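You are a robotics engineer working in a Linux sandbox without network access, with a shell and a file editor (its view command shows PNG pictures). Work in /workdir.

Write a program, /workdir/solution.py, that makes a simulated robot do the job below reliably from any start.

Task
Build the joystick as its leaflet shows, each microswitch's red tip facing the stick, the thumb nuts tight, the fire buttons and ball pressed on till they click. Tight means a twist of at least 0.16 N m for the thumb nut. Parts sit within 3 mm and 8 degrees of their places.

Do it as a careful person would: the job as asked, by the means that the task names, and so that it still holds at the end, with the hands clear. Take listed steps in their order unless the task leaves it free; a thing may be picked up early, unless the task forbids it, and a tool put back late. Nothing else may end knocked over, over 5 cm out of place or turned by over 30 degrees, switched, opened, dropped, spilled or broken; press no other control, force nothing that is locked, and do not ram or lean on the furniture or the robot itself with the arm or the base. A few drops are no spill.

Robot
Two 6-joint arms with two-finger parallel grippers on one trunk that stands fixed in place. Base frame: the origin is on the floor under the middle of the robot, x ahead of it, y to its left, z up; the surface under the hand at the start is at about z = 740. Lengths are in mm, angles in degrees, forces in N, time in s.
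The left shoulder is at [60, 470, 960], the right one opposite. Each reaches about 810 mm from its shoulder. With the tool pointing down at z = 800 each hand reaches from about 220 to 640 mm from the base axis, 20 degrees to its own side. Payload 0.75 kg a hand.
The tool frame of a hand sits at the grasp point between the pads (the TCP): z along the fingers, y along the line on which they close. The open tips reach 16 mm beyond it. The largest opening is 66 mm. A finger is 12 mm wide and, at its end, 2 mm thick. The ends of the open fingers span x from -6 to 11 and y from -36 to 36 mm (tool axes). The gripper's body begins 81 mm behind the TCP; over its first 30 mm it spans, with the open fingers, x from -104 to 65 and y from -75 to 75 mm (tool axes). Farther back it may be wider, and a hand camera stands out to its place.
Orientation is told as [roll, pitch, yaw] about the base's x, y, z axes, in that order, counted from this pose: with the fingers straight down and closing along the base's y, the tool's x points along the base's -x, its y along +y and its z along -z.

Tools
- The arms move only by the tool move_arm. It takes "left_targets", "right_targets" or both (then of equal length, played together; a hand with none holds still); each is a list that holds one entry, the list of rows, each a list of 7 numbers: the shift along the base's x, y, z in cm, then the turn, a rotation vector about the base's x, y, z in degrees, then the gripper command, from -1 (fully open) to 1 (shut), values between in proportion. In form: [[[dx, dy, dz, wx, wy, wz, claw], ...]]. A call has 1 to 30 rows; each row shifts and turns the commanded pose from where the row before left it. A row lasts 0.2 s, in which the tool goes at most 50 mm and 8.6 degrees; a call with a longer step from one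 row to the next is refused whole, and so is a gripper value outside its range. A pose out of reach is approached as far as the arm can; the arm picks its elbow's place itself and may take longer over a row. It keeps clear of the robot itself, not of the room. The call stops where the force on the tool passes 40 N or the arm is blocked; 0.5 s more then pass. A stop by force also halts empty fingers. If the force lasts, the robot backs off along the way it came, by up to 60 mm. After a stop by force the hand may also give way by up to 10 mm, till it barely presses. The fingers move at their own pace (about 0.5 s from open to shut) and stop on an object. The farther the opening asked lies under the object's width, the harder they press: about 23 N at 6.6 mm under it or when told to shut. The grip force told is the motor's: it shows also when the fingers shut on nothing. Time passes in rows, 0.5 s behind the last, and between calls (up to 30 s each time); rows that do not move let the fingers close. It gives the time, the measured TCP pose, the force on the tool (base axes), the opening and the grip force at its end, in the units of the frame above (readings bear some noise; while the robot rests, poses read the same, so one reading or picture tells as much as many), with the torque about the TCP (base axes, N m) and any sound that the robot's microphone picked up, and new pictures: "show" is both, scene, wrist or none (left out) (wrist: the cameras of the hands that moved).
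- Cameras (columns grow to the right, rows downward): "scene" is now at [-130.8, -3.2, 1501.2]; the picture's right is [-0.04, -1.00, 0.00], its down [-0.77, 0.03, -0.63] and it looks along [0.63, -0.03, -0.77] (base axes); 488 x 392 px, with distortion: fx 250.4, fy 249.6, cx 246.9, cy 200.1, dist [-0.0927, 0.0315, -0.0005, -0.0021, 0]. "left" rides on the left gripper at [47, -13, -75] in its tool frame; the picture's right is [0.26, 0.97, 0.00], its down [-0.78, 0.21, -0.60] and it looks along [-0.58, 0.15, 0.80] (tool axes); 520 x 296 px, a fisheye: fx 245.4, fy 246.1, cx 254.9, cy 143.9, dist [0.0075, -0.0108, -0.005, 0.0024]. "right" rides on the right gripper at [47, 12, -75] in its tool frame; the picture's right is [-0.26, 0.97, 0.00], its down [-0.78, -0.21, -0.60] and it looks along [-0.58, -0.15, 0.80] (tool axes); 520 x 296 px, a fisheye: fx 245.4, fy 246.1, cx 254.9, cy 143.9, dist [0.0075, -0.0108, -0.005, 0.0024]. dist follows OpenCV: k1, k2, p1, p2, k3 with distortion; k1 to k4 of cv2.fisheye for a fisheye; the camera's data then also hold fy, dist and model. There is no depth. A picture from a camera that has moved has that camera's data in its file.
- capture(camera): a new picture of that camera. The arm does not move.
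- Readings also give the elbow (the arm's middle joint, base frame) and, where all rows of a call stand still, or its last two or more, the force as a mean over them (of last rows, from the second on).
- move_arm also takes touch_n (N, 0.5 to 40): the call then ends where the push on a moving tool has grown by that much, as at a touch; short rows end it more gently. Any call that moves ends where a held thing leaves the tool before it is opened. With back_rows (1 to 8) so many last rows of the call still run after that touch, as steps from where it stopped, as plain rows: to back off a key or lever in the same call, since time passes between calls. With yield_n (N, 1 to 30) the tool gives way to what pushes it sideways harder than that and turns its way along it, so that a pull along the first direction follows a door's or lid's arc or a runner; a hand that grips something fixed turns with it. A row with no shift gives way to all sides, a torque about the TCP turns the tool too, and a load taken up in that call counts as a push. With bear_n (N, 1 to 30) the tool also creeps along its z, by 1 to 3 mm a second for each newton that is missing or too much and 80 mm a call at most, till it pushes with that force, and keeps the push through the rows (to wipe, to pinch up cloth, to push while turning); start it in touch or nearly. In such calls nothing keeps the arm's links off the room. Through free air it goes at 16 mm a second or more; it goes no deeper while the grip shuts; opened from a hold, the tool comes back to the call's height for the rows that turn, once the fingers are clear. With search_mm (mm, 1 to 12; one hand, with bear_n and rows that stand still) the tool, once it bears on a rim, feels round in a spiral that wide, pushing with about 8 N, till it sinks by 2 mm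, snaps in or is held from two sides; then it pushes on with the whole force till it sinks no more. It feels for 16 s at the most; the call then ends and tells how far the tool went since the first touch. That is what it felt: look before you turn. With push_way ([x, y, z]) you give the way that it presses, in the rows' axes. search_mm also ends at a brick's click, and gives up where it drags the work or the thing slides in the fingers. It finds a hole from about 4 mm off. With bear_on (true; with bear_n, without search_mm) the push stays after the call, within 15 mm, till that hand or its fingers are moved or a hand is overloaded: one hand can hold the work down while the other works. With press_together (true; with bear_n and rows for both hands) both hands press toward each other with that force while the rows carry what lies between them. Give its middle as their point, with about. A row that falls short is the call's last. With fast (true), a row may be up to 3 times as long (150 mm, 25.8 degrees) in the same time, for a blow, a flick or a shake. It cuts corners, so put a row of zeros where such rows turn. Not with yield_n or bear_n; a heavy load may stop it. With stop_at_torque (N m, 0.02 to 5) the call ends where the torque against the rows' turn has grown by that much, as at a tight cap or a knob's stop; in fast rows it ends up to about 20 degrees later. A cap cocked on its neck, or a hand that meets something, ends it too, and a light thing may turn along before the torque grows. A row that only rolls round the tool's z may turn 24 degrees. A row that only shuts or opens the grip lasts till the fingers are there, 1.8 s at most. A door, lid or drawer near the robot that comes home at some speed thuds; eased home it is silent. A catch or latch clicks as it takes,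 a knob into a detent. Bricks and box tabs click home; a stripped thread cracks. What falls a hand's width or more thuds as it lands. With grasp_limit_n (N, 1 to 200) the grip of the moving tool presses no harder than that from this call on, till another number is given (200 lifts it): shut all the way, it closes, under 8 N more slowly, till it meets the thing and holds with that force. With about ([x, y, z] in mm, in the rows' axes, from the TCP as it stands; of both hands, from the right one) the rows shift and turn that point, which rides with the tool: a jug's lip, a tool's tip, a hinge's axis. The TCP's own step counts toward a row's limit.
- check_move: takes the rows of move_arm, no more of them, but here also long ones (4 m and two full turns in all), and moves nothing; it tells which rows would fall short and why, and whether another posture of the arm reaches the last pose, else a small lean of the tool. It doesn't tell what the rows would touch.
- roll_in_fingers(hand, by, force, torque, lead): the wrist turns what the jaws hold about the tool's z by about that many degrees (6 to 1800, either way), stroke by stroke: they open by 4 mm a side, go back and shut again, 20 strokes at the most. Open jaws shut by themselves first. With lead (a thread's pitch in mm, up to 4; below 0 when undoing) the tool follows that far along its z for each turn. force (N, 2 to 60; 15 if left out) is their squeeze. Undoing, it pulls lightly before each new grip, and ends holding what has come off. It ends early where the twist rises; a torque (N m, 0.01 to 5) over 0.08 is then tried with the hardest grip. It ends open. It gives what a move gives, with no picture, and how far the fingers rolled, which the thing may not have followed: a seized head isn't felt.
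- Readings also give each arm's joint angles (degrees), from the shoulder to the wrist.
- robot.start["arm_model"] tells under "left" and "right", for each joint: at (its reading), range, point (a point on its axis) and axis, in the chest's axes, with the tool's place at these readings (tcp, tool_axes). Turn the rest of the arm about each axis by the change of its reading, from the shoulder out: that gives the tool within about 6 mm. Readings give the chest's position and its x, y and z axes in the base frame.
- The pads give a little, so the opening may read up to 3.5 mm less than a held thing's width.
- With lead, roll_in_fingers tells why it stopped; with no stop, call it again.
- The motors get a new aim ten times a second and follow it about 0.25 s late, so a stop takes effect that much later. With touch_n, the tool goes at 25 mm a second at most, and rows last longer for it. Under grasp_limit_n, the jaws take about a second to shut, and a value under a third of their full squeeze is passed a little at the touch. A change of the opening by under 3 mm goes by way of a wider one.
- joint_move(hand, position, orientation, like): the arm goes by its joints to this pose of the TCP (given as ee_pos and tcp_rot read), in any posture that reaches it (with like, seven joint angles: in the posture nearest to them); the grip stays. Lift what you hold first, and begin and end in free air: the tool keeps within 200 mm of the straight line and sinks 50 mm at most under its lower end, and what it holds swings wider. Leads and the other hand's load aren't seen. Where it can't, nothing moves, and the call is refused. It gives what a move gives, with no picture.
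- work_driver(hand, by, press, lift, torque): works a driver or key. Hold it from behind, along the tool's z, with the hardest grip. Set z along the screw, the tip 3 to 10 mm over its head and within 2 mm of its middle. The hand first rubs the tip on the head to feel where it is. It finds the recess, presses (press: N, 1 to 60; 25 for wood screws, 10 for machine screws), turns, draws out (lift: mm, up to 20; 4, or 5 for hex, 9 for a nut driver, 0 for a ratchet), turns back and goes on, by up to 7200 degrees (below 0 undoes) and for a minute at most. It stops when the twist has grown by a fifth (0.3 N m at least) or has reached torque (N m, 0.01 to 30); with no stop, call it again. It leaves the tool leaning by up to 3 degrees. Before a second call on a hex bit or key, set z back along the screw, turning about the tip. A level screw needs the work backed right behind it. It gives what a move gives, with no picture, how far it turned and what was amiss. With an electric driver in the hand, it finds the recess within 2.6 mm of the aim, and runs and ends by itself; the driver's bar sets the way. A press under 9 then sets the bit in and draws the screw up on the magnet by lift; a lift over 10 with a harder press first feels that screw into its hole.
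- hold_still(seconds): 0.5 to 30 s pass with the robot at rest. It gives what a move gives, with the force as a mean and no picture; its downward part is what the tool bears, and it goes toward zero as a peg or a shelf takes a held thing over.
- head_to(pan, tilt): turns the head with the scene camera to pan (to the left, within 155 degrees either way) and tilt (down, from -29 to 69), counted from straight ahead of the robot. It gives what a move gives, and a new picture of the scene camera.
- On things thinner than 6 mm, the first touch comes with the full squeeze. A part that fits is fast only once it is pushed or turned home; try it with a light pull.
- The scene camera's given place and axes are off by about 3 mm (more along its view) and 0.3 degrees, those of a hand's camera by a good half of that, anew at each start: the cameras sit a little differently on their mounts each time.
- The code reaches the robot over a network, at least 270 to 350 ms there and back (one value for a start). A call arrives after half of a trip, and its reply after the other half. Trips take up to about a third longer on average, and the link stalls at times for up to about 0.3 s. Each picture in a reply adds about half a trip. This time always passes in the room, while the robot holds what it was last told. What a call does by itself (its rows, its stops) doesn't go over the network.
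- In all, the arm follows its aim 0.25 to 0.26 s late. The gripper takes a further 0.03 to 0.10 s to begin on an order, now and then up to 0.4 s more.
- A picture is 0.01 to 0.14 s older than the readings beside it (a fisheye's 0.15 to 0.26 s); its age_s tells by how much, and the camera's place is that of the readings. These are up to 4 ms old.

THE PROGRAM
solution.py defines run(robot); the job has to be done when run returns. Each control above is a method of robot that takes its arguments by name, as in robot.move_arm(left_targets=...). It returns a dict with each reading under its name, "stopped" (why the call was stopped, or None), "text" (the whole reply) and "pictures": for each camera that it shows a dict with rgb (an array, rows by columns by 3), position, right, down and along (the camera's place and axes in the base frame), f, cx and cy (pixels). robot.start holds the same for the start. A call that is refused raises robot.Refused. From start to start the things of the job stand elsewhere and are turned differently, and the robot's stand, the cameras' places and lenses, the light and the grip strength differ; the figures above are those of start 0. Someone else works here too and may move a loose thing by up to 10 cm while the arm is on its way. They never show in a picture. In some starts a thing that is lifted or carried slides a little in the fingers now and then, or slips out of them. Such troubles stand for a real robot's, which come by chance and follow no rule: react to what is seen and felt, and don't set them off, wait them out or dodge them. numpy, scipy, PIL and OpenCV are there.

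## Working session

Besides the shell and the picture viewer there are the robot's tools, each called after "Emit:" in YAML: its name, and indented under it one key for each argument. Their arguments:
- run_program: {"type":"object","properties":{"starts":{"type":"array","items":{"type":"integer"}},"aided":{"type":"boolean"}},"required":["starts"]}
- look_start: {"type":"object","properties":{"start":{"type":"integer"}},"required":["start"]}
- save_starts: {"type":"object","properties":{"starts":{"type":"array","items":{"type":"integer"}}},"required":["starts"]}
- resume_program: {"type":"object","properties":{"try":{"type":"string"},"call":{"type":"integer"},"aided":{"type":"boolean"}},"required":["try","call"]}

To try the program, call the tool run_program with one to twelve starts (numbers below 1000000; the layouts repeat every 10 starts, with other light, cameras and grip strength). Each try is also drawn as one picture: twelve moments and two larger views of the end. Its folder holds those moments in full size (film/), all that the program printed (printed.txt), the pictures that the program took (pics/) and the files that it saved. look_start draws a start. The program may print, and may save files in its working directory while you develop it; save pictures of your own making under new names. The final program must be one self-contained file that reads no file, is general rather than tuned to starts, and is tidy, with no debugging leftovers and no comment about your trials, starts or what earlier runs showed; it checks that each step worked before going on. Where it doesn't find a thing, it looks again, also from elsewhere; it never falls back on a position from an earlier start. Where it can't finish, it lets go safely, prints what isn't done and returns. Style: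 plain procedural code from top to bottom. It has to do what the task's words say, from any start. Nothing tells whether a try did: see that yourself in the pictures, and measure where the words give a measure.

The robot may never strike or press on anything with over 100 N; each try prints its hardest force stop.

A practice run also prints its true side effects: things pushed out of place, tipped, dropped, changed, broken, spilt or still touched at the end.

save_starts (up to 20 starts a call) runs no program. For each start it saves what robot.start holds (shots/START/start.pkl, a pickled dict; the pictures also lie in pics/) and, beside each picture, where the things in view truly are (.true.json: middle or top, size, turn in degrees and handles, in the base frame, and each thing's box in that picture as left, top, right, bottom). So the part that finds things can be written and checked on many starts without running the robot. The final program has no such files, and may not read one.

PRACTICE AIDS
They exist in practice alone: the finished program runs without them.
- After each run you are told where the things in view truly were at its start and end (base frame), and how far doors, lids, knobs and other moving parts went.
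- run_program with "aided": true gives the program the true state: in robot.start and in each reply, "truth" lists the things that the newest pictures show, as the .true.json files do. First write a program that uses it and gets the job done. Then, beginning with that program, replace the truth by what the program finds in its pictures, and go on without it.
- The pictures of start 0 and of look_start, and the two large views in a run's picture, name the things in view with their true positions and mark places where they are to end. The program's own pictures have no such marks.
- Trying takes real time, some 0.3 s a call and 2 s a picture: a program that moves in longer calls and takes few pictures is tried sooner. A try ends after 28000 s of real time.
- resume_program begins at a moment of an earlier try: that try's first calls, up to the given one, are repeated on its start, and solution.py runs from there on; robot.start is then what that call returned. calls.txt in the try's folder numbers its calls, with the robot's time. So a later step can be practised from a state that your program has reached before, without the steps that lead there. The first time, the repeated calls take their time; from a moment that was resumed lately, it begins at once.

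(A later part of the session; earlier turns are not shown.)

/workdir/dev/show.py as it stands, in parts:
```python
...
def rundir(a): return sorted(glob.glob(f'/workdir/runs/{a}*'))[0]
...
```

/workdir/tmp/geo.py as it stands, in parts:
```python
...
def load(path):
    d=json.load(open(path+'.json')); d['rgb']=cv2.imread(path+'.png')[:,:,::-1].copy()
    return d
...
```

View /workdir/tmp/a.png

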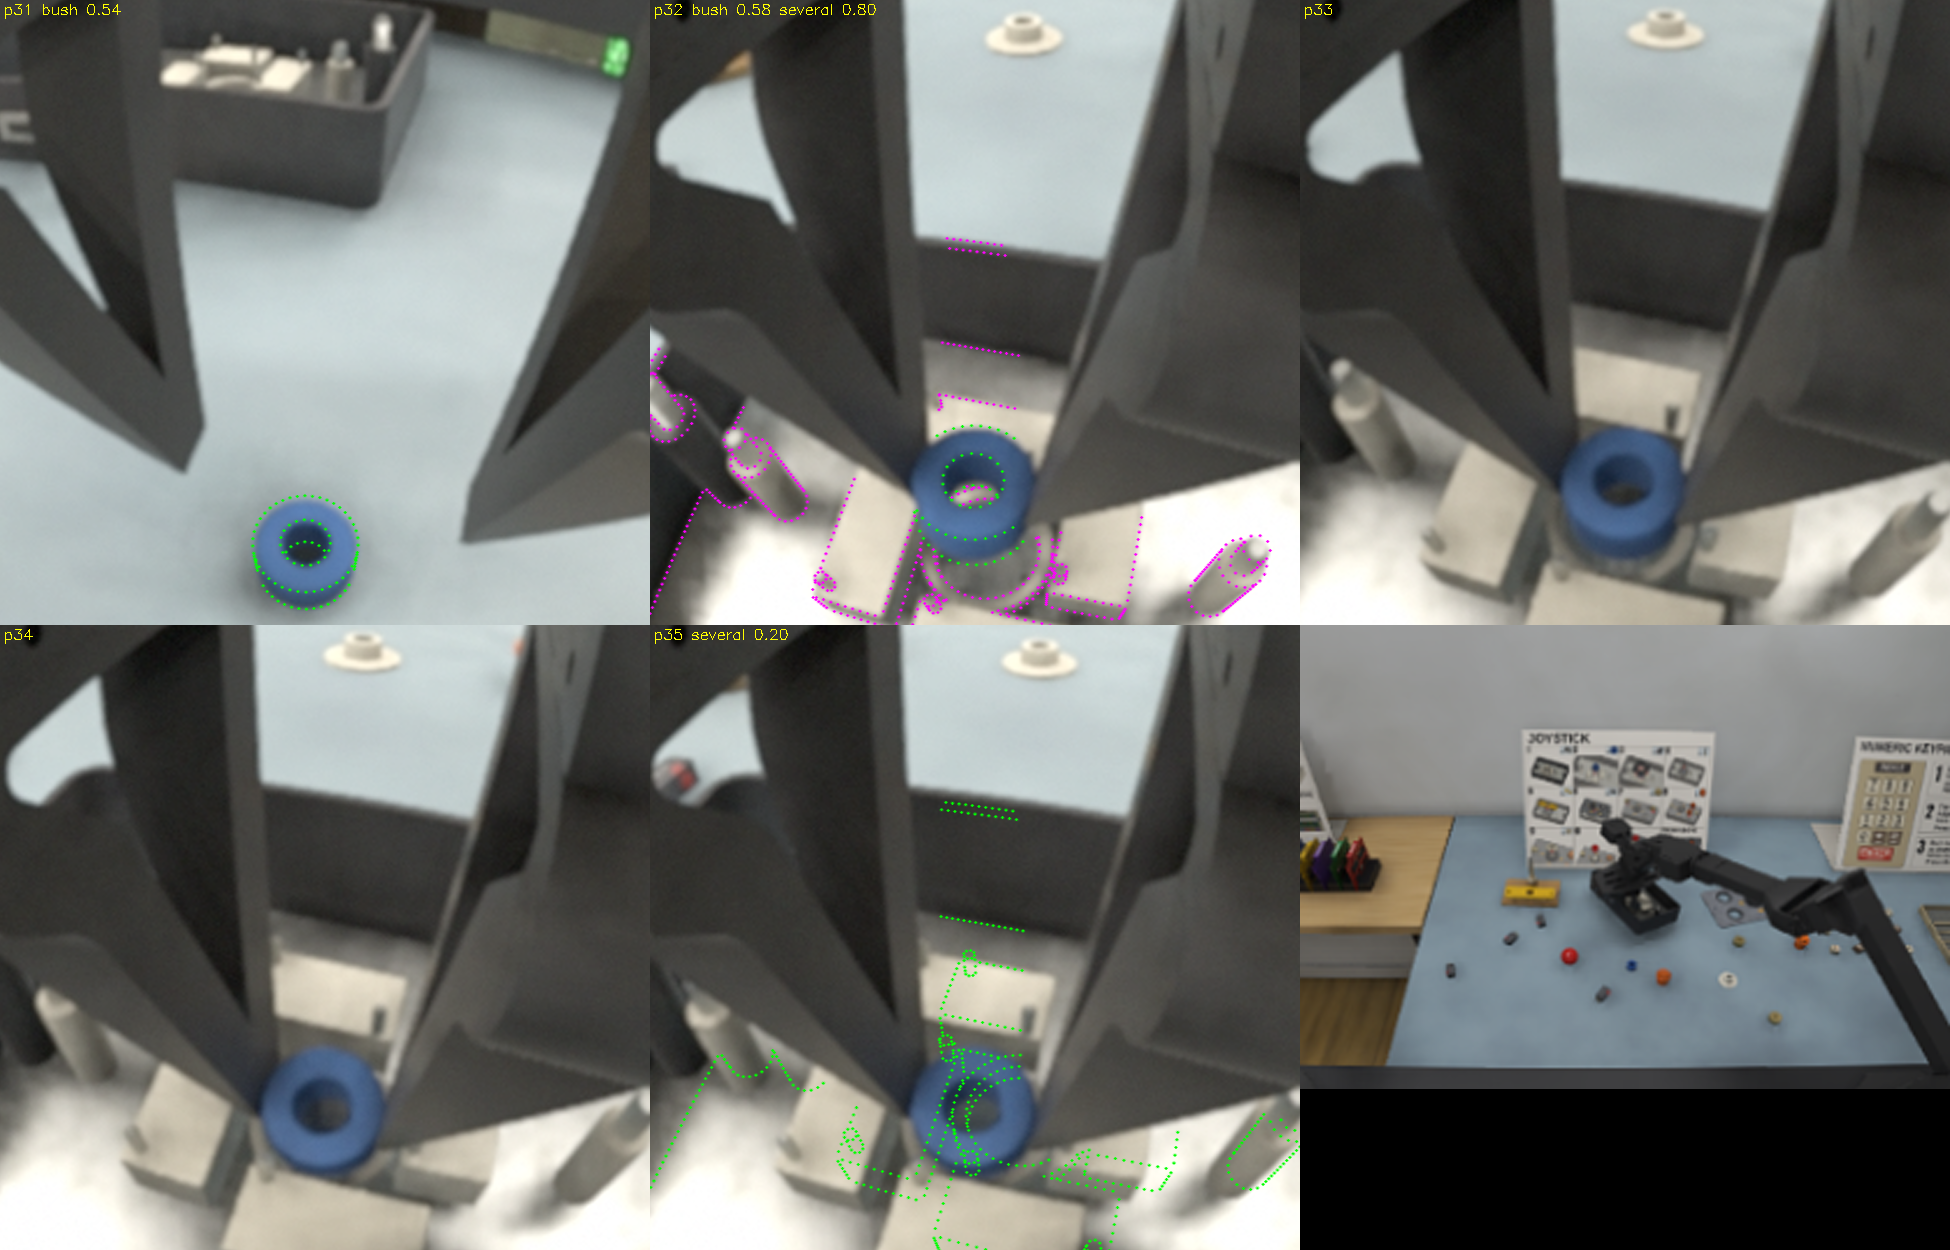

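```bash
cd /workdir/dev; cat > mv.py <<'E'
from show import *
def moves(d):
    f=open(d+'/moves.pkl','rb'); out=[]
    while True:
        try: out.append(pickle.load(f))
        except EOFError: return out
if __name__=='__main__':
    np.set_printoptions(precision=2,formatter={'float':lambda x:'%5.2f'%x})
    a,b=int(sys.argv[2]),int(sys.argv[3])
    for m in moves(rundir(sys.argv[1])):
        if a<=m['n']<=b:
            cs=np.vstack([m['c0'],m['cs']]); 
            print(m['n'],m['h'][0],'%4.1fs'%(m['t']-m['t0']),'dq',np.clip(m['q']-m['q0'],-9.9,9.9),'dc',np.clip(cs[-1]-cs[0],-9.9,9.9)[1:3],'lag',cs[-1]-m['q'],'q',m['q'][1:3].round().astype(int),np.round(m['f']).astype(int))
E
python3 mv.py 013_start3 64 104; python3 mv.py 013_start6 30 41
```

```text
65 l  6.2s dq [-9.90  9.90 -9.90  3.32 -9.90 -9.90] dc [ 9.90 -9.90] lag [-0.25 -0.47 -0.67  0.05  0.53 -0.28] q [-26  41] [-18  14   2]
68 l 10.4s dq [-6.16  9.19 -6.23  9.90  2.31  9.90] dc [ 7.32 -1.64] lag [ 0.69 -0.63  4.30 -1.08 -5.04 -0.18] q [-17  34] [ 6 -4  4]
70 l  1.8s dq [ 0.98 -0.35  1.39 -1.32 -4.65 -0.60] dc [-3.39  2.07] lag [ 0.03 -1.67  2.90  0.48 -1.41 -0.42] q [-17  36] [ 20 -20  -7]
71 l  1.4s dq [-0.11 -0.24  2.18  0.44 -1.29 -0.31] dc [-0.15  1.88] lag [-0.17 -1.43  0.72  0.32 -0.12 -0.12] q [-18  38] [ 20 -19  -7]
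72 l  2.3s dq [-0.01  1.09  0.19  0.93 -1.69 -1.19] dc [ 4.27 -1.11] lag [-0.01  1.80 -0.70 -0.00  0.37  0.17] q [-16  38] [ 5 -5  3]
73 l  1.2s dq [ 0.01  0.01  0.66  0.10  0.08  0.08] dc [ 0.14  0.60] lag [-0.01  1.74 -0.66 -0.12  0.48  0.26] q [-16  39] [ 4 -5  2]
74 l  1.2s dq [-0.01  0.07  0.06  0.07  0.16 -0.02] dc [ 0.00  0.00] lag [-0.00  1.49 -0.72 -0.19  0.23  0.25] q [-16  39] [-8  9  4]
75 l  2.9s dq [-0.07 -2.29  0.75 -0.61  1.92  1.21] dc [-5.20  1.58] lag [ 0.07 -1.42  0.11 -0.41  0.06  0.31] q [-19  40] [ 17 -16  -7]
77 l 10.9s dq [ 9.90 -9.90  9.90 -9.90  2.29 -9.90] dc [-9.90  9.90] lag [-0.40  0.35  2.79 -0.49 -4.25  2.45] q [-31  66] [ 4 -3  3]
78 l  2.4s dq [-0.60  0.76  2.30 -1.52 -5.16  3.86] dc [ 0.99  2.11] lag [-0.10  1.53  0.26 -0.02 -0.37  0.14] q [-31  68] [ 4 -2  4]
79 l  1.2s dq [-0.02 -0.00  0.31 -0.32 -0.35  0.35] dc [ 0.00  0.00] lag [-0.08  1.54 -0.05  0.30 -0.03 -0.22] q [-31  69] [ 5 -3  4]
80 l  2.2s dq [-0.01 -3.70  0.37  1.61  2.36 -2.49] dc [-6.42  0.79] lag [ 0.01 -1.18  0.37  0.53  0.35 -0.66] q [-34  69] [12 -9 -7]
81 l  4.4s dq [ 9.90 -9.90  9.90  9.90  9.90  9.90] dc [-9.90  9.90] lag [ 0.23 -1.46  3.99  1.87 -4.40 -1.38] q [-101  123] [11  0  1]
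83 l  5.2s dq [-9.90  9.90 -9.90  1.93  2.22 -5.71] dc [ 9.90 -9.90] lag [-0.18 -0.12 -0.68 -0.05  0.09 -0.41] q [-38  58] [-13  12   0]
85 l  5.3s dq [-0.98  9.90 -9.90 -1.77  4.05  9.90] dc [ 9.90 -9.90] lag [-0.85 -1.41  5.25  1.43 -5.57 -0.58] q [-23  42] [ 4 -4  4]
87 l  1.6s dq [-0.28 -1.46  4.38  0.89 -2.99 -0.41] dc [-4.09  4.96] lag [-0.52 -1.22  0.67  0.82 -3.72 -0.49] q [-25  46] [ 15 -16  -4]
88 l  1.5s dq [-0.11 -0.03  0.70 -0.17 -3.52 -0.26] dc [ 2.63  0.20] lag [-0.40  1.40 -0.03  0.99 -0.20 -0.23] q [-25  47] [-1  3  5]
89 l  1.2s dq [ 0.01  0.46 -0.99 -0.03  0.16  0.32] dc [ 0.04 -1.09] lag [-0.01  0.94  0.06  0.32  0.13  0.34] q [-25  46] [-15  16   2]
90 l  1.6s dq [-0.28  0.81  1.43  0.75 -2.55 -0.03] dc [ 1.39  1.24] lag [-0.13  1.66 -0.34  0.28  0.52 -0.52] q [-24  47] [ 4 -4  4]
91 l  1.2s dq [-0.03  0.03  0.04  0.08 -0.14 -0.07] dc [ 0.00  0.00] lag [-0.11  1.48 -0.06  0.14  0.35 -0.32] q [-24  47] [ 5 -5  8]
92 l  3.0s dq [ 0.04 -1.63 -1.06 -0.20  2.81  0.11] dc [-4.94 -0.62] lag [-0.04 -1.83  0.37  0.20 -0.18 -0.11] q [-25  46] [-2  2 -7]
93 l  6.9s dq [-9.90 -2.42  3.14 -0.25  3.66 -9.90] dc [-2.63  9.90] lag [-0.52 -1.81  7.04  0.65 -7.83 -0.72] q [-28  50] [ 2 -4  5]
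95 l  3.5s dq [-0.99 -2.25  7.52  2.09 -9.65 -1.89] dc [-4.71  7.38] lag [-0.16 -1.13  0.18  0.52 -0.16 -0.57] q [-30  57] [  9 -20  -6]
96 l  1.3s dq [-0.06 -0.14  0.48  0.35 -0.64 -0.55] dc [ 2.59 -0.45] lag [ 0.06  1.53 -0.48  0.14  0.12 -0.00] q [-30  58] [-4  8  2]
97 l  1.4s dq [ 0.02  0.19 -0.37 -0.04  0.40  0.06] dc [ 0.22 -0.71] lag [-0.02  1.47 -0.82  0.34  0.50  0.19] q [-30  57] [-7 15  1]
98 l  1.2s dq [-0.01 -0.00 -0.01  0.04 -0.23  0.37] dc [-1.40  0.67] lag [ 0.01  0.00  0.01  0.24 -0.20 -0.14] q [-30  57] [ 3 -7 -1]
99 l  3.9s dq [ 0.03  0.02  0.01 -0.03 -0.12  0.05] dc [ 2.06 -0.77] lag [ 0.15  2.05 -0.77  0.22 -0.27 -0.52] q [-30  57] [-7 12 12]
103 l  6.0s dq [ 0.02 -0.09  0.18 -0.04 -0.20  0.23] dc [ 0.00  0.00] lag [-0.02  0.10 -0.22  0.04  0.25 -0.63] q [-31  59] [ 4 -7 12]
104 l  2.0s dq [-0.13 -0.75  0.08 -0.44  3.78 -0.35] dc [-4.82 -0.98] lag [ 0.13 -3.98 -1.27  0.20  0.63  0.73] q [-31  59] [  6 -13 -13]
30 r  5.1s dq [ 9.90  9.90 -9.90  5.22 -9.90  8.69] dc [ 9.90 -9.90] lag [ 0.25 -1.28  1.46 -0.03 -1.64 -0.03] q [-18  36] [-18 -15   4]
32 r  1.7s dq [ 0.04 -1.46  2.57  0.03 -3.13 -0.10] dc [-4.19  2.99] lag [ 0.21 -1.41 -0.10 -0.48  0.43  0.41] q [-20  38] [23 15 -6]
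33 r  1.4s dq [ 0.02  0.01 -1.48 -0.07  1.38  0.00] dc [-0.04 -1.11] lag [-0.02 -1.42  0.49 -0.12 -0.47  0.23] q [-19  37] [-4 -3 -5]
34 r  1.4s dq [ 0.01 -0.12  1.62  0.05 -1.49 -0.15] dc [-0.05  1.28] lag [-0.01 -1.30 -0.23 -0.26  0.54  0.43] q [-20  38] [20 16 -5]
35 r  2.6s dq [ 0.03  2.25 -0.20  0.05 -2.15 -0.10] dc [ 5.23 -1.34] lag [-0.01  1.67 -1.10  0.14  0.24 -0.19] q [-17  38] [-15 -11   5]
36 r  1.4s dq [-0.01  0.26 -0.28 -0.16  0.44  0.00] dc [ 0.24 -0.26] lag [ 0.01  1.46 -0.82 -0.01  0.23  0.01] q [-17  38] [-18 -14   4]
37 r  1.2s dq [-0.01  0.01 -0.04  0.00 -0.27 -0.05] dc [-1.40  0.67] lag [ 0.01 -0.01  0.04  0.35 -0.36 -0.21] q [-17  38] [-11 -10  -1]
38 r  1.2s dq [ 0.03  0.01 -0.05 -0.19 -0.01  0.52] dc [ 0.00  0.00] lag [-0.02 -0.02  0.09  0.46 -0.30 -0.73] q [-17  38] [6 4 1]
39 r  2.2s dq [-0.12 -1.35  0.14 -0.79  2.80  0.97] dc [-3.57  0.54] lag [ 0.12 -2.23  0.49  0.34 -0.46 -0.40] q [-18  38] [ 7  3 -9]
40 r  2.4s dq [ 0.02  0.11 -5.06 -0.87  9.90  1.88] dc [ 3.04 -0.09] lag [30.48  1.12  5.45 -29.70 43.25 141.70] q [-18  33] [ 3  2 -1]
```

```bash
cd /workdir; ls; ls src dev runs; wc -l src/*.py dev/*.py; cat build.sh
```

```text
__pycache__
build.sh
dev
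pics
runs
shots
solution.py
src
start0
tmp
dev:
arm0.py
base.py
calib.py
dbg.py
e1.py
e2.py
e3.py
f1.py
f2.py
f3.py
fake.py
k1.py
k2.py
k3.py
lay.py
lg.sh
lib.py
m1.py
m2.py
m3.py
m4.py
mont.py
mv.py
o1.py
o2.py
r1.py
r2.py
r3.py
show.py
t1.py
t2.py
track.py
u1.py
u2.py
v1.py
v2.py
v3.py
v4.py
vis0.py

runs:
002_start1
003_start0
004_start0
005_start13
005_start3
006_start1
007_start1
008_start1
009_start1
010_start0
010_start2
010_start6
011_start2
012_start3
012_start6
013_start3
013_start6

src:
a_pose.py
b_arm.py
c_edge.py
d_things.py
e_sight.py
f_room.py
g_plan.py
h_take.py
i_setup.py
j_fit.py
    74 src/a_pose.py
   181 src/b_arm.py
   194 src/c_edge.py
    99 src/d_things.py
   141 src/e_sight.py
   195 src/f_room.py
   104 src/g_plan.py
   131 src/h_take.py
    68 src/i_setup.py
    41 src/j_fit.py
    45 dev/arm0.py
    28 dev/base.py
    46 dev/calib.py
    59 dev/dbg.py
    32 dev/e1.py
    41 dev/e2.py
    15 dev/e3.py
    22 dev/f1.py
     7 dev/f2.py
    53 dev/f3.py
    16 dev/fake.py
    24 dev/k1.py
    22 dev/k2.py
    12 dev/k3.py
    18 dev/lay.py
    20 dev/lib.py
    35 dev/m1.py
    24 dev/m2.py
    46 dev/m3.py
     7 dev/m4.py
    18 dev/mont.py
    13 dev/mv.py
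     9 dev/o1.py
    10 dev/o2.py
    31 dev/r1.py
    13 dev/r2.py
    40 dev/r3.py
    26 dev/show.py
    33 dev/t1.py
    22 dev/t2.py
   209 dev/track.py
    14 dev/u1.py
     6 dev/u2.py
    16 dev/v1.py
    11 dev/v2.py
    37 dev/v3.py
    12 dev/v4.py
    19 dev/vis0.py
  2339 total
#!/bin/bash
# usage: build.sh [dev files]
cd /workdir; cat src/[a-z]_*.py "$@" > solution.py; python3 -m py_compile solution.py
```

```bash
cd /workdir; cat src/a_pose.py src/b_arm.py
```

```text
"""Builds the joystick of the leaflet. Lengths are in mm, angles in degrees, poses 4 x 4 in the base frame."""
import itertools

import cv2
import numpy as np
from scipy.optimize import least_squares
from scipy.spatial.transform import Rotation

TABLE = 740.0
HANDS = ("left", "right")
UP = np.array([0.0, 0.0, 1.0])


class Trouble(Exception):
    """A step did not work."""


# ------------------------------------------------------------------------------------------ poses

def frame(shift=(0, 0, 0), turn=(0, 0, 0)):
    """The pose of a shift and a rotation vector."""
    T = np.eye(4)
    T[:3, :3] = cv2.Rodrigues(np.radians(np.array(turn, float)))[0]
    T[:3, 3] = shift
    return T


def flat(x, y, z=0.0, yaw=0.0):
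    return frame((x, y, z), (0, 0, yaw))


def inv(T):
    out = np.eye(4)
    out[:3, :3] = T[:3, :3].T
    out[:3, 3] = -T[:3, :3].T @ T[:3, 3]
    return out


def apply(T, points):
    return np.asarray(points, float) @ T[:3, :3].T + T[:3, 3]


def turn_of(T):
    return Rotation.from_matrix(T[:3, :3]).as_rotvec(degrees=True)


def six(T):
    return np.r_[T[:3, 3], turn_of(T)]


def yaw_of(T):
    return np.degrees(np.arctan2(T[1, 0], T[0, 0]))


def tilt_of(T):
    return np.degrees(np.arccos(np.clip(T[2, 2], -1, 1)))


def raised(T, height):
    return flat(0, 0, height) @ T


def wrap(angle):
    return (angle + 180) % 360 - 180


def norm(v):
    return float(np.linalg.norm(v))


def unit(v):
    return v / (np.linalg.norm(v, axis=-1, keepdims=True) + 1e-12)


# ------------------------------------------------------------------------------------------- arms
# An arm's six angles: heading, pitch of the upper arm, elbow bend, forearm roll, wrist bend, tool roll.

FRICTION = np.array([0.15, 1.3, 0.45, 0.14, 0.24, 0.19])   # how far a joint trails its command
SOFTNESS = np.array([0.3, 0.3, 0.15, 0.55, 0.55, 0.55])    # how far it gives way, degrees per N m
FINGERS_DOWN = np.diag([-1.0, 1.0, -1.0, 1.0])
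TIP = (4.2, 0.0, 16.0)   # the middle between the fingertips, in the tool frame
arms = {}
now = {}


def spin(axis, angle):
    """Rotation matrices about one of the axes, for an array of angles."""
    c, s = np.cos(np.radians(angle)), np.sin(np.radians(angle))
    i, j = (axis + 1) % 3, (axis + 2) % 3
    R = np.zeros(np.shape(angle) + (3, 3))
    R[..., axis, axis], R[..., i, i], R[..., j, j], R[..., i, j], R[..., j, i] = 1, c, c, -s, s
    return R


def links(hand, q):
    """Elbow, wrist and tool pose at joint angles q (one set or many)."""
    arm, q = arms[hand], np.asarray(q, float)
    upper = spin(2, q[..., 0]) @ spin(1, q[..., 1])
    fore = upper @ spin(1, q[..., 2])
    R = fore @ spin(0, q[..., 3]) @ spin(1, q[..., 4]) @ spin(0, q[..., 5]) @ spin(1, 90.0)
    elbow = arm["shoulder"] + arm["lengths"][0] * upper[..., 0]
    wrist = elbow + arm["lengths"][1] * fore[..., 0]
    T = np.zeros(q.shape[:-1] + (4, 4))
    T[..., :3, :3], T[..., :3, 3], T[..., 3, 3] = R, wrist + arm["lengths"][2] * R[..., 2], 1
    return elbow, wrist, T


def forward(hand, q):
    return links(hand, q)[2]


def solve(hand, T):
    """Joint angles for tool poses; the elbow's bend is negative where the arm is too short."""
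    a, b, c = arms[hand]["lengths"]
    v = T[..., :3, 3] - c * T[..., :3, 2] - arms[hand]["shoulder"]
    span = np.linalg.norm(v, axis=-1)
    bend = np.arccos(np.clip((span**2 - a * a - b * b) / (2 * a * b), -1, 1))
    heading = np.degrees(np.arctan2(v[..., 1], v[..., 0]))
    pitch = np.degrees(-np.arcsin(v[..., 2] / span) - np.arctan2(b * np.sin(bend), a + b * np.cos(bend)))
    bend = np.degrees(bend)
    M = np.swapaxes(spin(2, heading) @ spin(1, pitch + bend), -1, -2) @ T[..., :3, :3] @ spin(1, -90.0)
    wrist = np.degrees([np.arctan2(M[..., 1, 0], -M[..., 2, 0]), np.arccos(np.clip(M[..., 0, 0], -1, 1)),
                        np.arctan2(M[..., 0, 1], M[..., 0, 2])])
    return np.stack([heading, pitch, bend - np.maximum(span - a - b, 0), *wrist], -1)


def jacobian(hand, q, point=(0, 0, 0)):
    """Shift of a point that rides with the tool, and turn of the tool, per degree of each joint."""
    T = forward(hand, q + np.vstack([np.zeros(6), 0.01 * np.eye(6)]))
    return np.array([np.r_[apply(M, point) - apply(T[0], point), turn_of(M @ inv(T[0]))] for M in T[1:]]).T / 0.01


def read_pose(hand):
    T = frame(now["reply"][hand + "_ee_pos"])
    T[:3, :3] = Rotation.from_euler("xyz", now["reply"][hand + "_tcp_rot"], degrees=True).as_matrix()
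    return T @ FINGERS_DOWN


def read_joints(hand):
    return solve(hand, read_pose(hand))


def joints(hand):
    """The true joint angles: the motors' readings plus their calibrated offsets."""
    return read_joints(hand) + arms[hand]["offset"]


def tool(hand):
    return forward(hand, joints(hand))


def opening(hand):
    return now["reply"][hand + "_gripper_width"]


def set_up_arm(hand):
    start = now["robot"].start
    model = start["arm_model"][hand]
    point = np.array(model["point"] + [model["tcp"]])[[1, 3, 5, 7]]
    arms[hand] = arm = dict(shoulder=point[0] + np.round(start["chest position"], -1), side=np.sign(point[0, 1]),
                            lengths=np.linalg.norm(np.diff(point, axis=0), axis=1), offset=np.zeros(6), claw=-1.0, held=None)
    arm["command"] = read_joints(hand)
    limits = np.delete(np.array(model["range"]), 2, 0)
    zero = (arm["command"] - np.delete(model["at"], 2)) * [0, 1, 1, 0, 1, 0]
    arm["low"], arm["high"] = limits[:, 0] + zero, limits[:, 1] + zero
    arm["low"][2], arm["low"][4] = 12, 8


def slack(hand, q):
    """How many degrees true joint angles keep from the nearest limit."""
    arm = arms[hand]
    reading = q - arm["offset"]
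    return np.minimum(reading - arm["low"], arm["high"] - reading).min(-1)


def call(name, **arguments):
    now["reply"] = {**now["reply"], **getattr(now["robot"], name)(**arguments)}
    return now["reply"]


def drive(hand, commands, pace=1.0, **options):
    """Play commanded joint angles, in rows short enough for the arm. Tells whether they all ran."""
    arm = arms[hand]
    rows = []
    for q in np.clip(commands, arm["low"] - 3, arm["high"] - 0.2):
        for count in range(1 + int(np.abs(q - arm["command"]).max() / 12), 400):
            T = forward(hand, np.linspace(arm["command"], q, count + 1))
            shift = np.diff(T[:, :3, 3], axis=0)
            turn = Rotation.from_matrix(T[1:, :3, :3] @ np.swapaxes(T[:-1, :3, :3], 1, 2)).as_rotvec(degrees=True)
            if np.linalg.norm(shift, axis=1).max() < 40 * pace and np.linalg.norm(turn, axis=1).max() < 8.4:
                break
        rows += np.c_[shift / 10, turn, np.full(count, arm["claw"])].tolist()
        arm["command"] = q
    for first in range(0, len(rows), 30):
        reply = call("move_arm", **{hand + "_targets": [rows[first:first + 30]]}, **options)
        if reply["stopped"] or "out of reach" in reply["text"]:
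            arm["command"] = read_joints(hand)
            return False
    return True


def step_to(hand, path, free=True, **options):
    """Go through true joint angles, each joint led by its friction. In free air, what is missed corrects the next command."""
    arm = arms[hand]
    path = np.vstack([read_joints(hand), np.atleast_2d(path) - arm["offset"]])
    lead, commands = np.zeros(6), []
    for before, q in zip(path, path[1:]):
        needed = np.where(np.abs(q - before) > 0.02, np.sign(q - before) * FRICTION, lead)
        commands += [before + needed] * bool(needed[1] != lead[1] and np.abs(q - before).max() > 0.6) + [q + needed]
        lead = needed
    if not drive(hand, commands + commands[-1:], **options):
        return False
    if free:
        gain = np.clip(np.abs(path - path[-1]).max(0) / 5, 0.4, 1) * (lead != 0)
        arm["command"] = arm["command"] - gain * (path[-1] - read_joints(hand))
    return True


def glide(hand, goal, **options):
    """Go to a tool pose along a straight line."""
    start = tool(hand)
    change = six(inv(start) @ goal)
    count = 1 + int(norm(change[:3]) / 15)
    path = solve(hand, np.array([start @ frame(*np.split(change * k / count, 2)) for k in range(1, count + 1)]))
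    path[:, 2] = np.maximum(path[:, 2], 8)
    return step_to(hand, path, **options)


def settle(hand, goal, within=0.6, point=TIP, tries=4):
    """Bring a point that rides with the tool to its place in the goal pose; the wrist makes the small amends."""
    for _ in range(tries):
        q = joints(hand)
        T = forward(hand, q)
        error = np.r_[apply(goal, point) - apply(T, point), turn_of(goal @ inv(T))]
        if norm(error[:2]) < within and abs(error[2]) < 0.4 + within and norm(error[3:]) < 0.6 + within:
            return True
        wanted = solve(hand, goal) - q
        free = np.abs(wanted) > [0.3, 0, 0.4, 0, 0, 0]
        free[1] = free[2] or abs(error[2]) > 0.7
        weight = np.array([1, 1, 1, 0.2, 0.2, 1])
        change = np.zeros(6)
        change[free] = np.linalg.lstsq(jacobian(hand, q, point)[:, free] * weight[:, None], error * weight, rcond=None)[0]
        step_to(hand, q + (wanted if np.abs(wanted).max() > 2 else change))
    return False


def claw_for(width):
    return float(np.clip(1 - width / 33, -1, 1))


def set_fingers(hand, width):
    arms[hand]["claw"] = claw_for(width)
    drive(hand, [arms[hand]["command"]])
```

```bash
cd /workdir; cat src/c_edge.py src/d_things.py
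```

```text
# ------------------------------------------------------------------------- cameras and edge fitting

TABLE_COLOUR = (135, 155, 168)
BLACK, DARK, GREY, CREAM = (52, 50, 52), (15, 15, 15), (85, 82, 83), (205, 195, 175)
STEEL, SHINY, PLATE, BRASS = (170, 170, 170), (141, 140, 139), (125, 122, 128), (150, 140, 90)
RED, ORANGE, YELLOW, WOOD, BLUE = (200, 50, 45), (225, 110, 45), (220, 180, 35), (175, 135, 80), (50, 90, 160)


def project(pic, points):
    """Pixels of points in the base frame."""
    x, y, z = np.moveaxis(apply(inv(pic["pose"]), points), -1, 0)
    k = pic["dist"]
    if pic["model"] == "fisheye":
        r = np.hypot(x, y) + 1e-9
        t = np.minimum(np.arctan2(r, z), 1.5)
        s = t * (1 + k[0] * t**2 + k[1] * t**4 + k[2] * t**6 + k[3] * t**8) / r
        u, v = s * x, s * y
    else:
        x, y = x / np.maximum(z, 1), y / np.maximum(z, 1)
        r2 = x * x + y * y
        s = 1 + k[0] * r2 + k[1] * r2**2 + k[4] * r2**3
        u = s * x + 2 * k[2] * x * y + k[3] * (r2 + 2 * x * x)
        v = s * y + k[2] * (r2 + 2 * y * y) + 2 * k[3] * x * y
    return np.stack([pic["f"] * u + pic["cx"], pic["fy"] * v + pic["cy"]], -1)


def rays(pic, pixels):
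    """Directions, in the base frame, of the rays through pixels."""
    K = np.array([[pic["f"], 0, pic["cx"]], [0, pic["fy"], pic["cy"]], [0, 0, 1]])
    undistort = cv2.fisheye.undistortPoints if pic["model"] == "fisheye" else cv2.undistortPoints
    plane = undistort(np.array(pixels, float).reshape(-1, 1, 2), K, np.array(pic["dist"], float)).reshape(-1, 2)
    return unit(np.c_[plane, np.ones(len(plane))]) @ pic["pose"][:3, :3].T


def sample(image, pixels):
    pixels = pixels.astype(np.float32)
    return cv2.remap(image, pixels[..., 0], pixels[..., 1], cv2.INTER_LINEAR)


def block(x, y, half_x, half_y, z0, z1, colour, hole=None, corner=0.5, weight=1.0):
    return dict(form="block", at=np.array([x, y]), half=np.array([half_x, half_y]), z=(z0, z1),
                colour=colour, hole=hole, corner=corner, weight=weight)


def rod(x, y, radius, z0, z1, colour, hole=None, weight=1.0):
    return dict(form="rod", at=np.array([x, y]), half=radius, z=(z0, z1), colour=colour, hole=hole, weight=weight)


def globe(radius, top, colour):
    return dict(rod(0, 0, radius, 0, top, colour), form="globe", middle=np.array([0, 0, top - radius]))


def crossing(offset, way, radius):
    """Where rays enter and leave a circle or a sphere about the origin."""
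    a, b = (way * way).sum(1) + 1e-12, way @ offset
    disc = b * b - a * (offset @ offset - radius * radius)
    root = np.sqrt(np.maximum(disc, 0))
    return np.where(disc > 0, (-b - root) / a, np.inf), np.where(disc > 0, (-b + root) / a, -np.inf)


def side_span(solid, half, eye, way):
    """Where rays enter and leave a solid, its top and bottom left aside."""
    if solid["form"] == "globe":
        return crossing(eye - solid["middle"], way, half)
    offset = eye[:2] - solid["at"]
    if solid["form"] == "rod":
        return crossing(offset, way[:, :2], half)
    t0, t1 = (-np.array(half) - offset) / way[:, :2], (np.array(half) - offset) / way[:, :2]
    return np.minimum(t0, t1).max(1), np.maximum(t0, t1).min(1)


def cast(pic, bodies, pixels):
    """Range and rough colour that a list of (solids, pose) would show at pixels."""
    ways = rays(pic, pixels)
    depth, colour = np.full(len(ways), np.inf), np.tile(np.array(TABLE_COLOUR, float), (len(ways), 1))
    for solids, T in bodies:
        eye, way = apply(inv(T), pic["pose"][:3, 3]), ways @ T[:3, :3] + 1e-12
        for s in solids:
            za, zb = (s["z"][0] - eye[2]) / way[:, 2], (s["z"][1] - eye[2]) / way[:, 2]
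            face = np.minimum(za, zb)
            t0, t1 = side_span(s, s["half"], eye, way)
            t0, t1 = np.maximum(t0, face), np.minimum(t1, np.maximum(za, zb))
            if s["hole"] is not None:
                h0, h1 = side_span(s, s["hole"], eye, way)
                t0 = np.where((h0 < t0) & (t0 < h1), h1, t0)
            hit = (t0 < t1) & (t0 > 0) & (t0 < depth)
            depth[hit] = t0[hit]
            colour[hit] = np.where(t0[hit] == face[hit], 1.0, 0.8 if s["form"] == "globe" else 0.5)[:, None] * s["colour"]
    return depth, colour


def segment(a, b, step):
    a, b = np.array(a, float), np.array(b, float)
    count = max(1, int(norm(b - a) / step))
    return a + (b - a) * ((np.arange(count) + 0.5) / count)[:, None], np.tile(unit(b - a), (count, 1))


def circle(middle, radius, step, u=(1, 0, 0), v=(0, 1, 0)):
    a = np.linspace(0, 2 * np.pi, max(8, int(6.3 * radius / step)), endpoint=False)[:, None]
    return middle + radius * (np.cos(a) * u + np.sin(a) * v), np.cos(a) * v - np.sin(a) * u


def edges_of(solid, eye, step):
    """Runs of points and directions along the edges of a solid, as seen from eye."""
    (x, y), (z0, z1), size = solid["at"], solid["z"], solid["half"]
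    if solid["form"] == "globe":
        to_eye = eye - solid["middle"]
        part, u = (size / norm(to_eye)) ** 2, unit(np.cross(to_eye, (1, 0.3, 0)))
        return [circle(solid["middle"] + part * to_eye, size * np.sqrt(1 - part), step, u, unit(np.cross(to_eye, u)))]
    runs = []
    for half in [size] if solid["hole"] is None else [size, solid["hole"]]:
        for z in (z1, z0) if z1 - z0 > 1.5 else (z1,):
            if solid["form"] == "rod":
                runs.append(circle((x, y, z), half, step))
                continue
            (hx, hy), c = half, solid["corner"]
            for k in (-1, 1):
                runs.append(segment((x - hx + c, y + k * hy, z), (x + hx - c, y + k * hy, z), step))
                runs.append(segment((x + k * hx, y - hy + c, z), (x + k * hx, y + hy - c, z), step))
    if solid["form"] == "rod":
        dx, dy = eye[:2] - (x, y)
        angles = np.arctan2(dy, dx) + np.arccos(min(1.0, size / (np.hypot(dx, dy) + 1e-9))) * np.array([-1, 1])
        sides = size * np.c_[np.cos(angles), np.sin(angles)]
    else:
        sides = size * np.array([(1, 1), (1, -1), (-1, 1), (-1, -1)]) if solid["corner"] < 1 else []
    if z1 - z0 >= 3:
        runs += [segment((x + dx, y + dy, z0 + 0.7), (x + dx, y + dy, z1 - 0.7), step) for dx, dy in sides]
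    return runs


def normals(pic, points, ways):
    return unit(project(pic, points + 0.1 * ways) - project(pic, points))[:, ::-1] * (1, -1)


def visible_edges(pic, solids, T, others, step):
    """Edge points that a picture should show, with their weight, normal and expected change of colour."""
    eye = pic["pose"][:3, 3]
    runs = [(p, d, np.full(len(p), s["weight"])) for s in solids if s["weight"] for p, d in edges_of(s, apply(inv(T), eye), step)]
    points, ways, weight = (np.concatenate(column) for column in zip(*runs))
    keep = sample(pic["free"], project(pic, apply(T, points))[None])[0] == 255
    if keep.sum() < 8:
        return None
    points, ways, weight, X = points[keep], ways[keep], weight[keep], apply(T, points[keep])
    uv, across = project(pic, X), normals(pic, X, ways @ T[:3, :3].T)
    depth, colour = cast(pic, [(solids, T), *others], np.vstack([uv + k * across for k in (-0.2, 0.2, -1.6, 1.6)]))
    depth, colour = depth.reshape(4, -1), colour.reshape(4, -1, 3)
    change, away = colour[1] - colour[0], np.linalg.norm(X - eye, axis=1)
    contrast = np.linalg.norm(change, axis=1)
    grazing = (ways[:, 2] != 0) * 3.0
    seen = (np.abs(depth[:2] - away).min(0) < 0.012 * away + grazing) & (contrast > 25)
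    crowded = np.linalg.norm(colour[3] - colour[2] - change, axis=1) > 0.35 * contrast
    shiny = (colour[:2] == SHINY).all(2).any(0) & (colour[:2].mean(2).min(0) > 75)
    if seen.sum() < 8:
        return None
    return points[seen], (weight * np.where(crowded, 0.25, 1.0))[seen], across[seen], unit(change[seen]), shiny[seen]


def find_edges(pic, uv, across, change, shiny, reach):
    """How far along its normal each expected edge truly lies (pixels), and how strong it is."""
    s = np.arange(-reach - 1, reach + 1.01, 0.5)
    profile = sample(pic["smooth"], uv[:, None] + across[:, None] * s[None, :, None])
    slope = np.einsum("nsc,nc->ns", profile[:, 2:] - profile[:, :-2], change)
    slope = np.where(shiny[:, None], np.abs(slope), slope)
    peak = (slope[:, 1:-1] >= slope[:, :-2]) & (slope[:, 1:-1] >= slope[:, 2:])
    score = peak * np.sqrt(np.maximum(slope[:, 1:-1], 0)) * np.exp(-0.5 * (s[2:-2] / (0.8 * reach)) ** 2)
    i, n = score.argmax(1) + 1, np.arange(len(uv))
    a, b, c = slope[n, i - 1], slope[n, i], slope[n, i + 1]
    return s[i + 1] + 0.25 * np.clip((a - c) / np.minimum(a - 2 * b + c, -1e-6), -1, 1), np.where(score.max(1) > 0, b, 0)


def fit(pic, solids, guess, doubt, reaches=(8, 5, 3, 2, 2), others=(), pivot=(0, 0, 0)):
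    """Refine a pose by the edges in a picture. Doubt is how far the guess may be off, in its own axes about the pivot.

    Gives the pose, the share of the expected edges that were found, and the information that they carry."""
    T, hinge = guess, frame(pivot)
    step = max(1.0, max(np.max(s["half"]) for s in solids) / 40)
    for reach in reaches:
        edges = visible_edges(pic, solids, T, others, step)
        if edges is None:
            return guess, 0.0, np.zeros((6, 6))
        points, weight, across, change, shiny = edges
        uv = project(pic, apply(T, points))
        shift, strength = find_edges(pic, uv, across, change, shiny, reach)
        nudged = [apply(T @ hinge @ frame(e[:3], e[3:]), points - pivot) for e in 0.05 * np.eye(6)]
        J = ((project(pic, np.array(nudged)) - uv) * across).sum(2).T / 0.05
        off, stiff, x = six(inv(guess @ hinge) @ T @ hinge), np.diag(1 / np.square(doubt)), np.zeros(6)
        trust = weight * np.clip((strength - 3) / 12, 0, 1) / max(0.6, 0.2 * reach) ** 2
        for scale in np.geomspace(reach, max(0.6, 0.18 * reach), 6):
            weighted = J.T * trust / (1 + ((shift - J @ x) / scale) ** 2) ** 2
            x = np.linalg.solve(weighted @ J + stiff, weighted @ shift - stiff @ off)
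        T = T @ hinge @ frame(x[:3], x[3:]) @ inv(hinge)
    return T, (weight * (strength > 5) * (np.abs(shift - J @ x) < 0.9)).sum() / weight.sum(), weighted @ J


# ---------------------------------------------------------------------------- the joystick's parts

STICK = -18.0   # the stick's place along the case, whose x axis points to the buttons' end
GATE_HEIGHT = 18.0   # the gate plate lies this high on the rest, which is described in the plate's frame
SHAFT_ON_REST = flat(0, 40, -10)


def case_solids():
    solids = [block(0, 0, 92, 55, 0, 37, BLACK, hole=(89.1, 52.1), corner=7), block(0, 0, 87, 50, 4.5, 5.5, SHINY, corner=3),
              block(0, 0, 89.2, 52.2, 1, 2, (26, 25, 26), weight=0), rod(STICK, 0, 13.1, 5.5, 10.2, CREAM, hole=10.5)]
    for quarter in range(4):
        (x, y, _), *pins = apply(flat(STICK, 0, 0, 90 * quarter), [(21.15, 6, 0), (15.5, -5, 0), (25.5, 17, 0)])
        solids.append(block(x, y, *np.roll((7.25, 14), quarter), 5.5, 17.1, CREAM))
        solids += [rod(x, y, 1.1, 17.1, 22.5, STEEL, weight=0.5) for x, y, _ in pins]
    for end in (-1, 1):
        solids += [rod(STICK + 46 * end, 0, 4.35, 5.5, 28, CREAM), rod(STICK + 46 * end, 0, 2.3, 28, 35.5, STEEL, weight=0.5),
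                   rod(79 * end, 0, 5.25, 5.5, 37, BLACK), rod(79 * end, 0, 2.75, 37, 50.5, STEEL, weight=0.5)]
    return solids


SOLIDS = dict(
    case=case_solids(),
    bush=[rod(0, 0, 10, 1, 12, BLUE, hole=4.75)],
    switch=[block(0, 0, 8, 14, 0, 10.1, GREY, corner=1.2), rod(-5, -11, 1.45, 9.1, 10.12, DARK), rod(5, 11, 1.45, 9.1, 10.12, DARK),
            block(-5.2, -6, 1.8, 1.8, 9.1, 10.12, RED), block(-9, -6, 1, 2.2, 3, 7, RED),
            block(-3.5, 18, 0.8, 4, 4.7, 5.3, BRASS, weight=0.3), block(3.5, 18, 0.8, 4, 4.7, 5.3, BRASS, weight=0.3)],
    shaft=[rod(0, 0, 4.1, 0, 11, SHINY, weight=0.3), rod(0, 0, 9, 11, 18, CREAM), rod(0, 0, 4.1, 18, 68, SHINY), rod(0, 0, 3.2, 68, 80, SHINY)],
    gate=[block(0, 0, 54.1, 15.1, 0, 6, YELLOW, hole=(6.8, 6.8), corner=3), rod(-46, 0, 2.75, 5, 6.02, DARK), rod(46, 0, 2.75, 5, 6.02, DARK)],
    rest=[block(0, 20, 62, 40, -18, -10, WOOD), rod(0, 40, 9, -10, 0.5, WOOD, weight=0),
          block(-35, 0, 4, 17, -10, 0, WOOD, weight=0), block(35, 0, 4, 17, -10, 0, WOOD, weight=0)],
    cover=[block(0, 0, 92, 55, 0, 3.5, PLATE, corner=7), rod(STICK, 0, 21.5, 3.5, 13.3, BLACK, hole=8.6),
           rod(-79, 0, 3.3, 2.5, 3.52, DARK, weight=0.3), rod(79, 0, 3.3, 2.5, 3.52, DARK, weight=0.3),
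           rod(44, -27, 17, 2.5, 3.52, BLACK, hole=12.2), rod(44, 27, 17, 2.5, 3.52, BLACK, hole=12.2)],
    nut=[rod(0, 0, 6, 0, 3.8, BRASS, weight=0), rod(0, 0, 12, 3.8, 15, BRASS, hole=3.1)],
    button=[rod(0, 0, 11.5, 0, 17.5, ORANGE), rod(0, 0, 14.5, 17.5, 21.9, ORANGE), rod(0, 0, 10.6, 21.9, 29, ORANGE)],
    washer=[rod(0, 0, 18, 0, 2, CREAM, hole=4.9), rod(0, 0, 8.6, 2, 11, CREAM, hole=4.9)],
    ball=[globe(17, 32, RED)],
)
ROUND = ("bush", "shaft", "nut", "button", "washer", "ball")

# The leaflet's steps. Heights count from the seat: hovers are those at which the aim is checked, entry is where
# the part meets what guides it, and release is where the fingers let go.
STEPS = dict(
    bush=dict(seats=[flat(STICK, 0, 5.5)], hovers=(20,), entry=4.7, release=1.5),
    switch=dict(seats=[flat(STICK, 0, 0, 90 * k) @ flat(20.5, 6, 17.1) for k in range(4)], hovers=(14,), entry=5.4, release=0.5),
    shaft=dict(seats=[flat(STICK, 0, 6)], hovers=(26,), entry=11.5, release=0),
    gate=dict(seats=[flat(STICK, 0, 28)], hovers=(66, 14), entry=7.5, release=2),
    cover=dict(seats=[flat(0, 0, 37)], hovers=(57, 20), entry=13.5, release=0),
    nut=dict(seats=[flat(-79, 0, 40.5), flat(79, 0, 40.5)], hovers=(22,), entry=10, release=0),
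    button=dict(seats=[flat(44, -27, 23), flat(44, 27, 23)], hovers=(25,), entry=17.5, release=0),
    washer=dict(seats=[flat(STICK, 0, 50.5)], hovers=(43,), entry=35, release=0),
    ball=dict(seats=[flat(STICK, 0, 73.5)], hovers=(22,), entry=12, release=0),
)


def moved(solids, T):
    """Solids as seen from a frame in which they stand at T, a pose turned by quarters."""
    out = [dict(s, at=apply(T, (*s["at"], 0))[:2], z=tuple(np.add(s["z"], T[2, 3]))) for s in solids]
    for s in out:
        if s["form"] == "block" and abs(T[0, 0]) < 0.5:
            s["half"] = s["half"][::-1]
        if s["form"] == "globe":
            s["middle"] = apply(T, s["middle"])
    return out


def hull_points(solids):
    """Points all over the outside of solids."""
    points = []
    for s in solids:
        for z in np.linspace(*s["z"], 7 if s["form"] == "globe" else 2 + int(np.ptp(s["z"]) / 20)):
            if s["form"] == "block":
                points += [(*(s["at"] + s["half"] * (u, v)), z) for u in np.linspace(-1, 1, 2 + int(s["half"][0] / 8))
                           for v in np.linspace(-1, 1, 2 + int(s["half"][1] / 8))]
            else:
                radius = s["half"] if s["form"] == "rod" else np.sqrt(max(1, s["half"] ** 2 - (z - s["middle"][2]) ** 2))
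                points += list(circle((*s["at"], z), radius, 5)[0])
    return np.array(points)


HULL = {kind: hull_points(solids) for kind, solids in SOLIDS.items()}


def distance(solids, points):
    """Roughly how far points lie outside of solids."""
    x, y, z = np.moveaxis(points, -1, 0)
    nearest = np.full(x.shape, np.inf)
    for s in solids:
        dx, dy = np.abs(x - s["at"][0]), np.abs(y - s["at"][1])
        if s["form"] == "block":
            side = np.maximum(dx - s["half"][0], dy - s["half"][1])
            hole = -np.inf if s["hole"] is None else np.minimum(s["hole"][0] - dx, s["hole"][1] - dy)
        else:
            side = np.hypot(dx, dy) - s["half"]
            hole = -np.inf if s["hole"] is None else s["hole"] - s["half"] - side
        nearest = np.minimum(nearest, np.maximum(np.maximum(side, hole), np.maximum(s["z"][0] - z, z - s["z"][1])))
    return nearest
```

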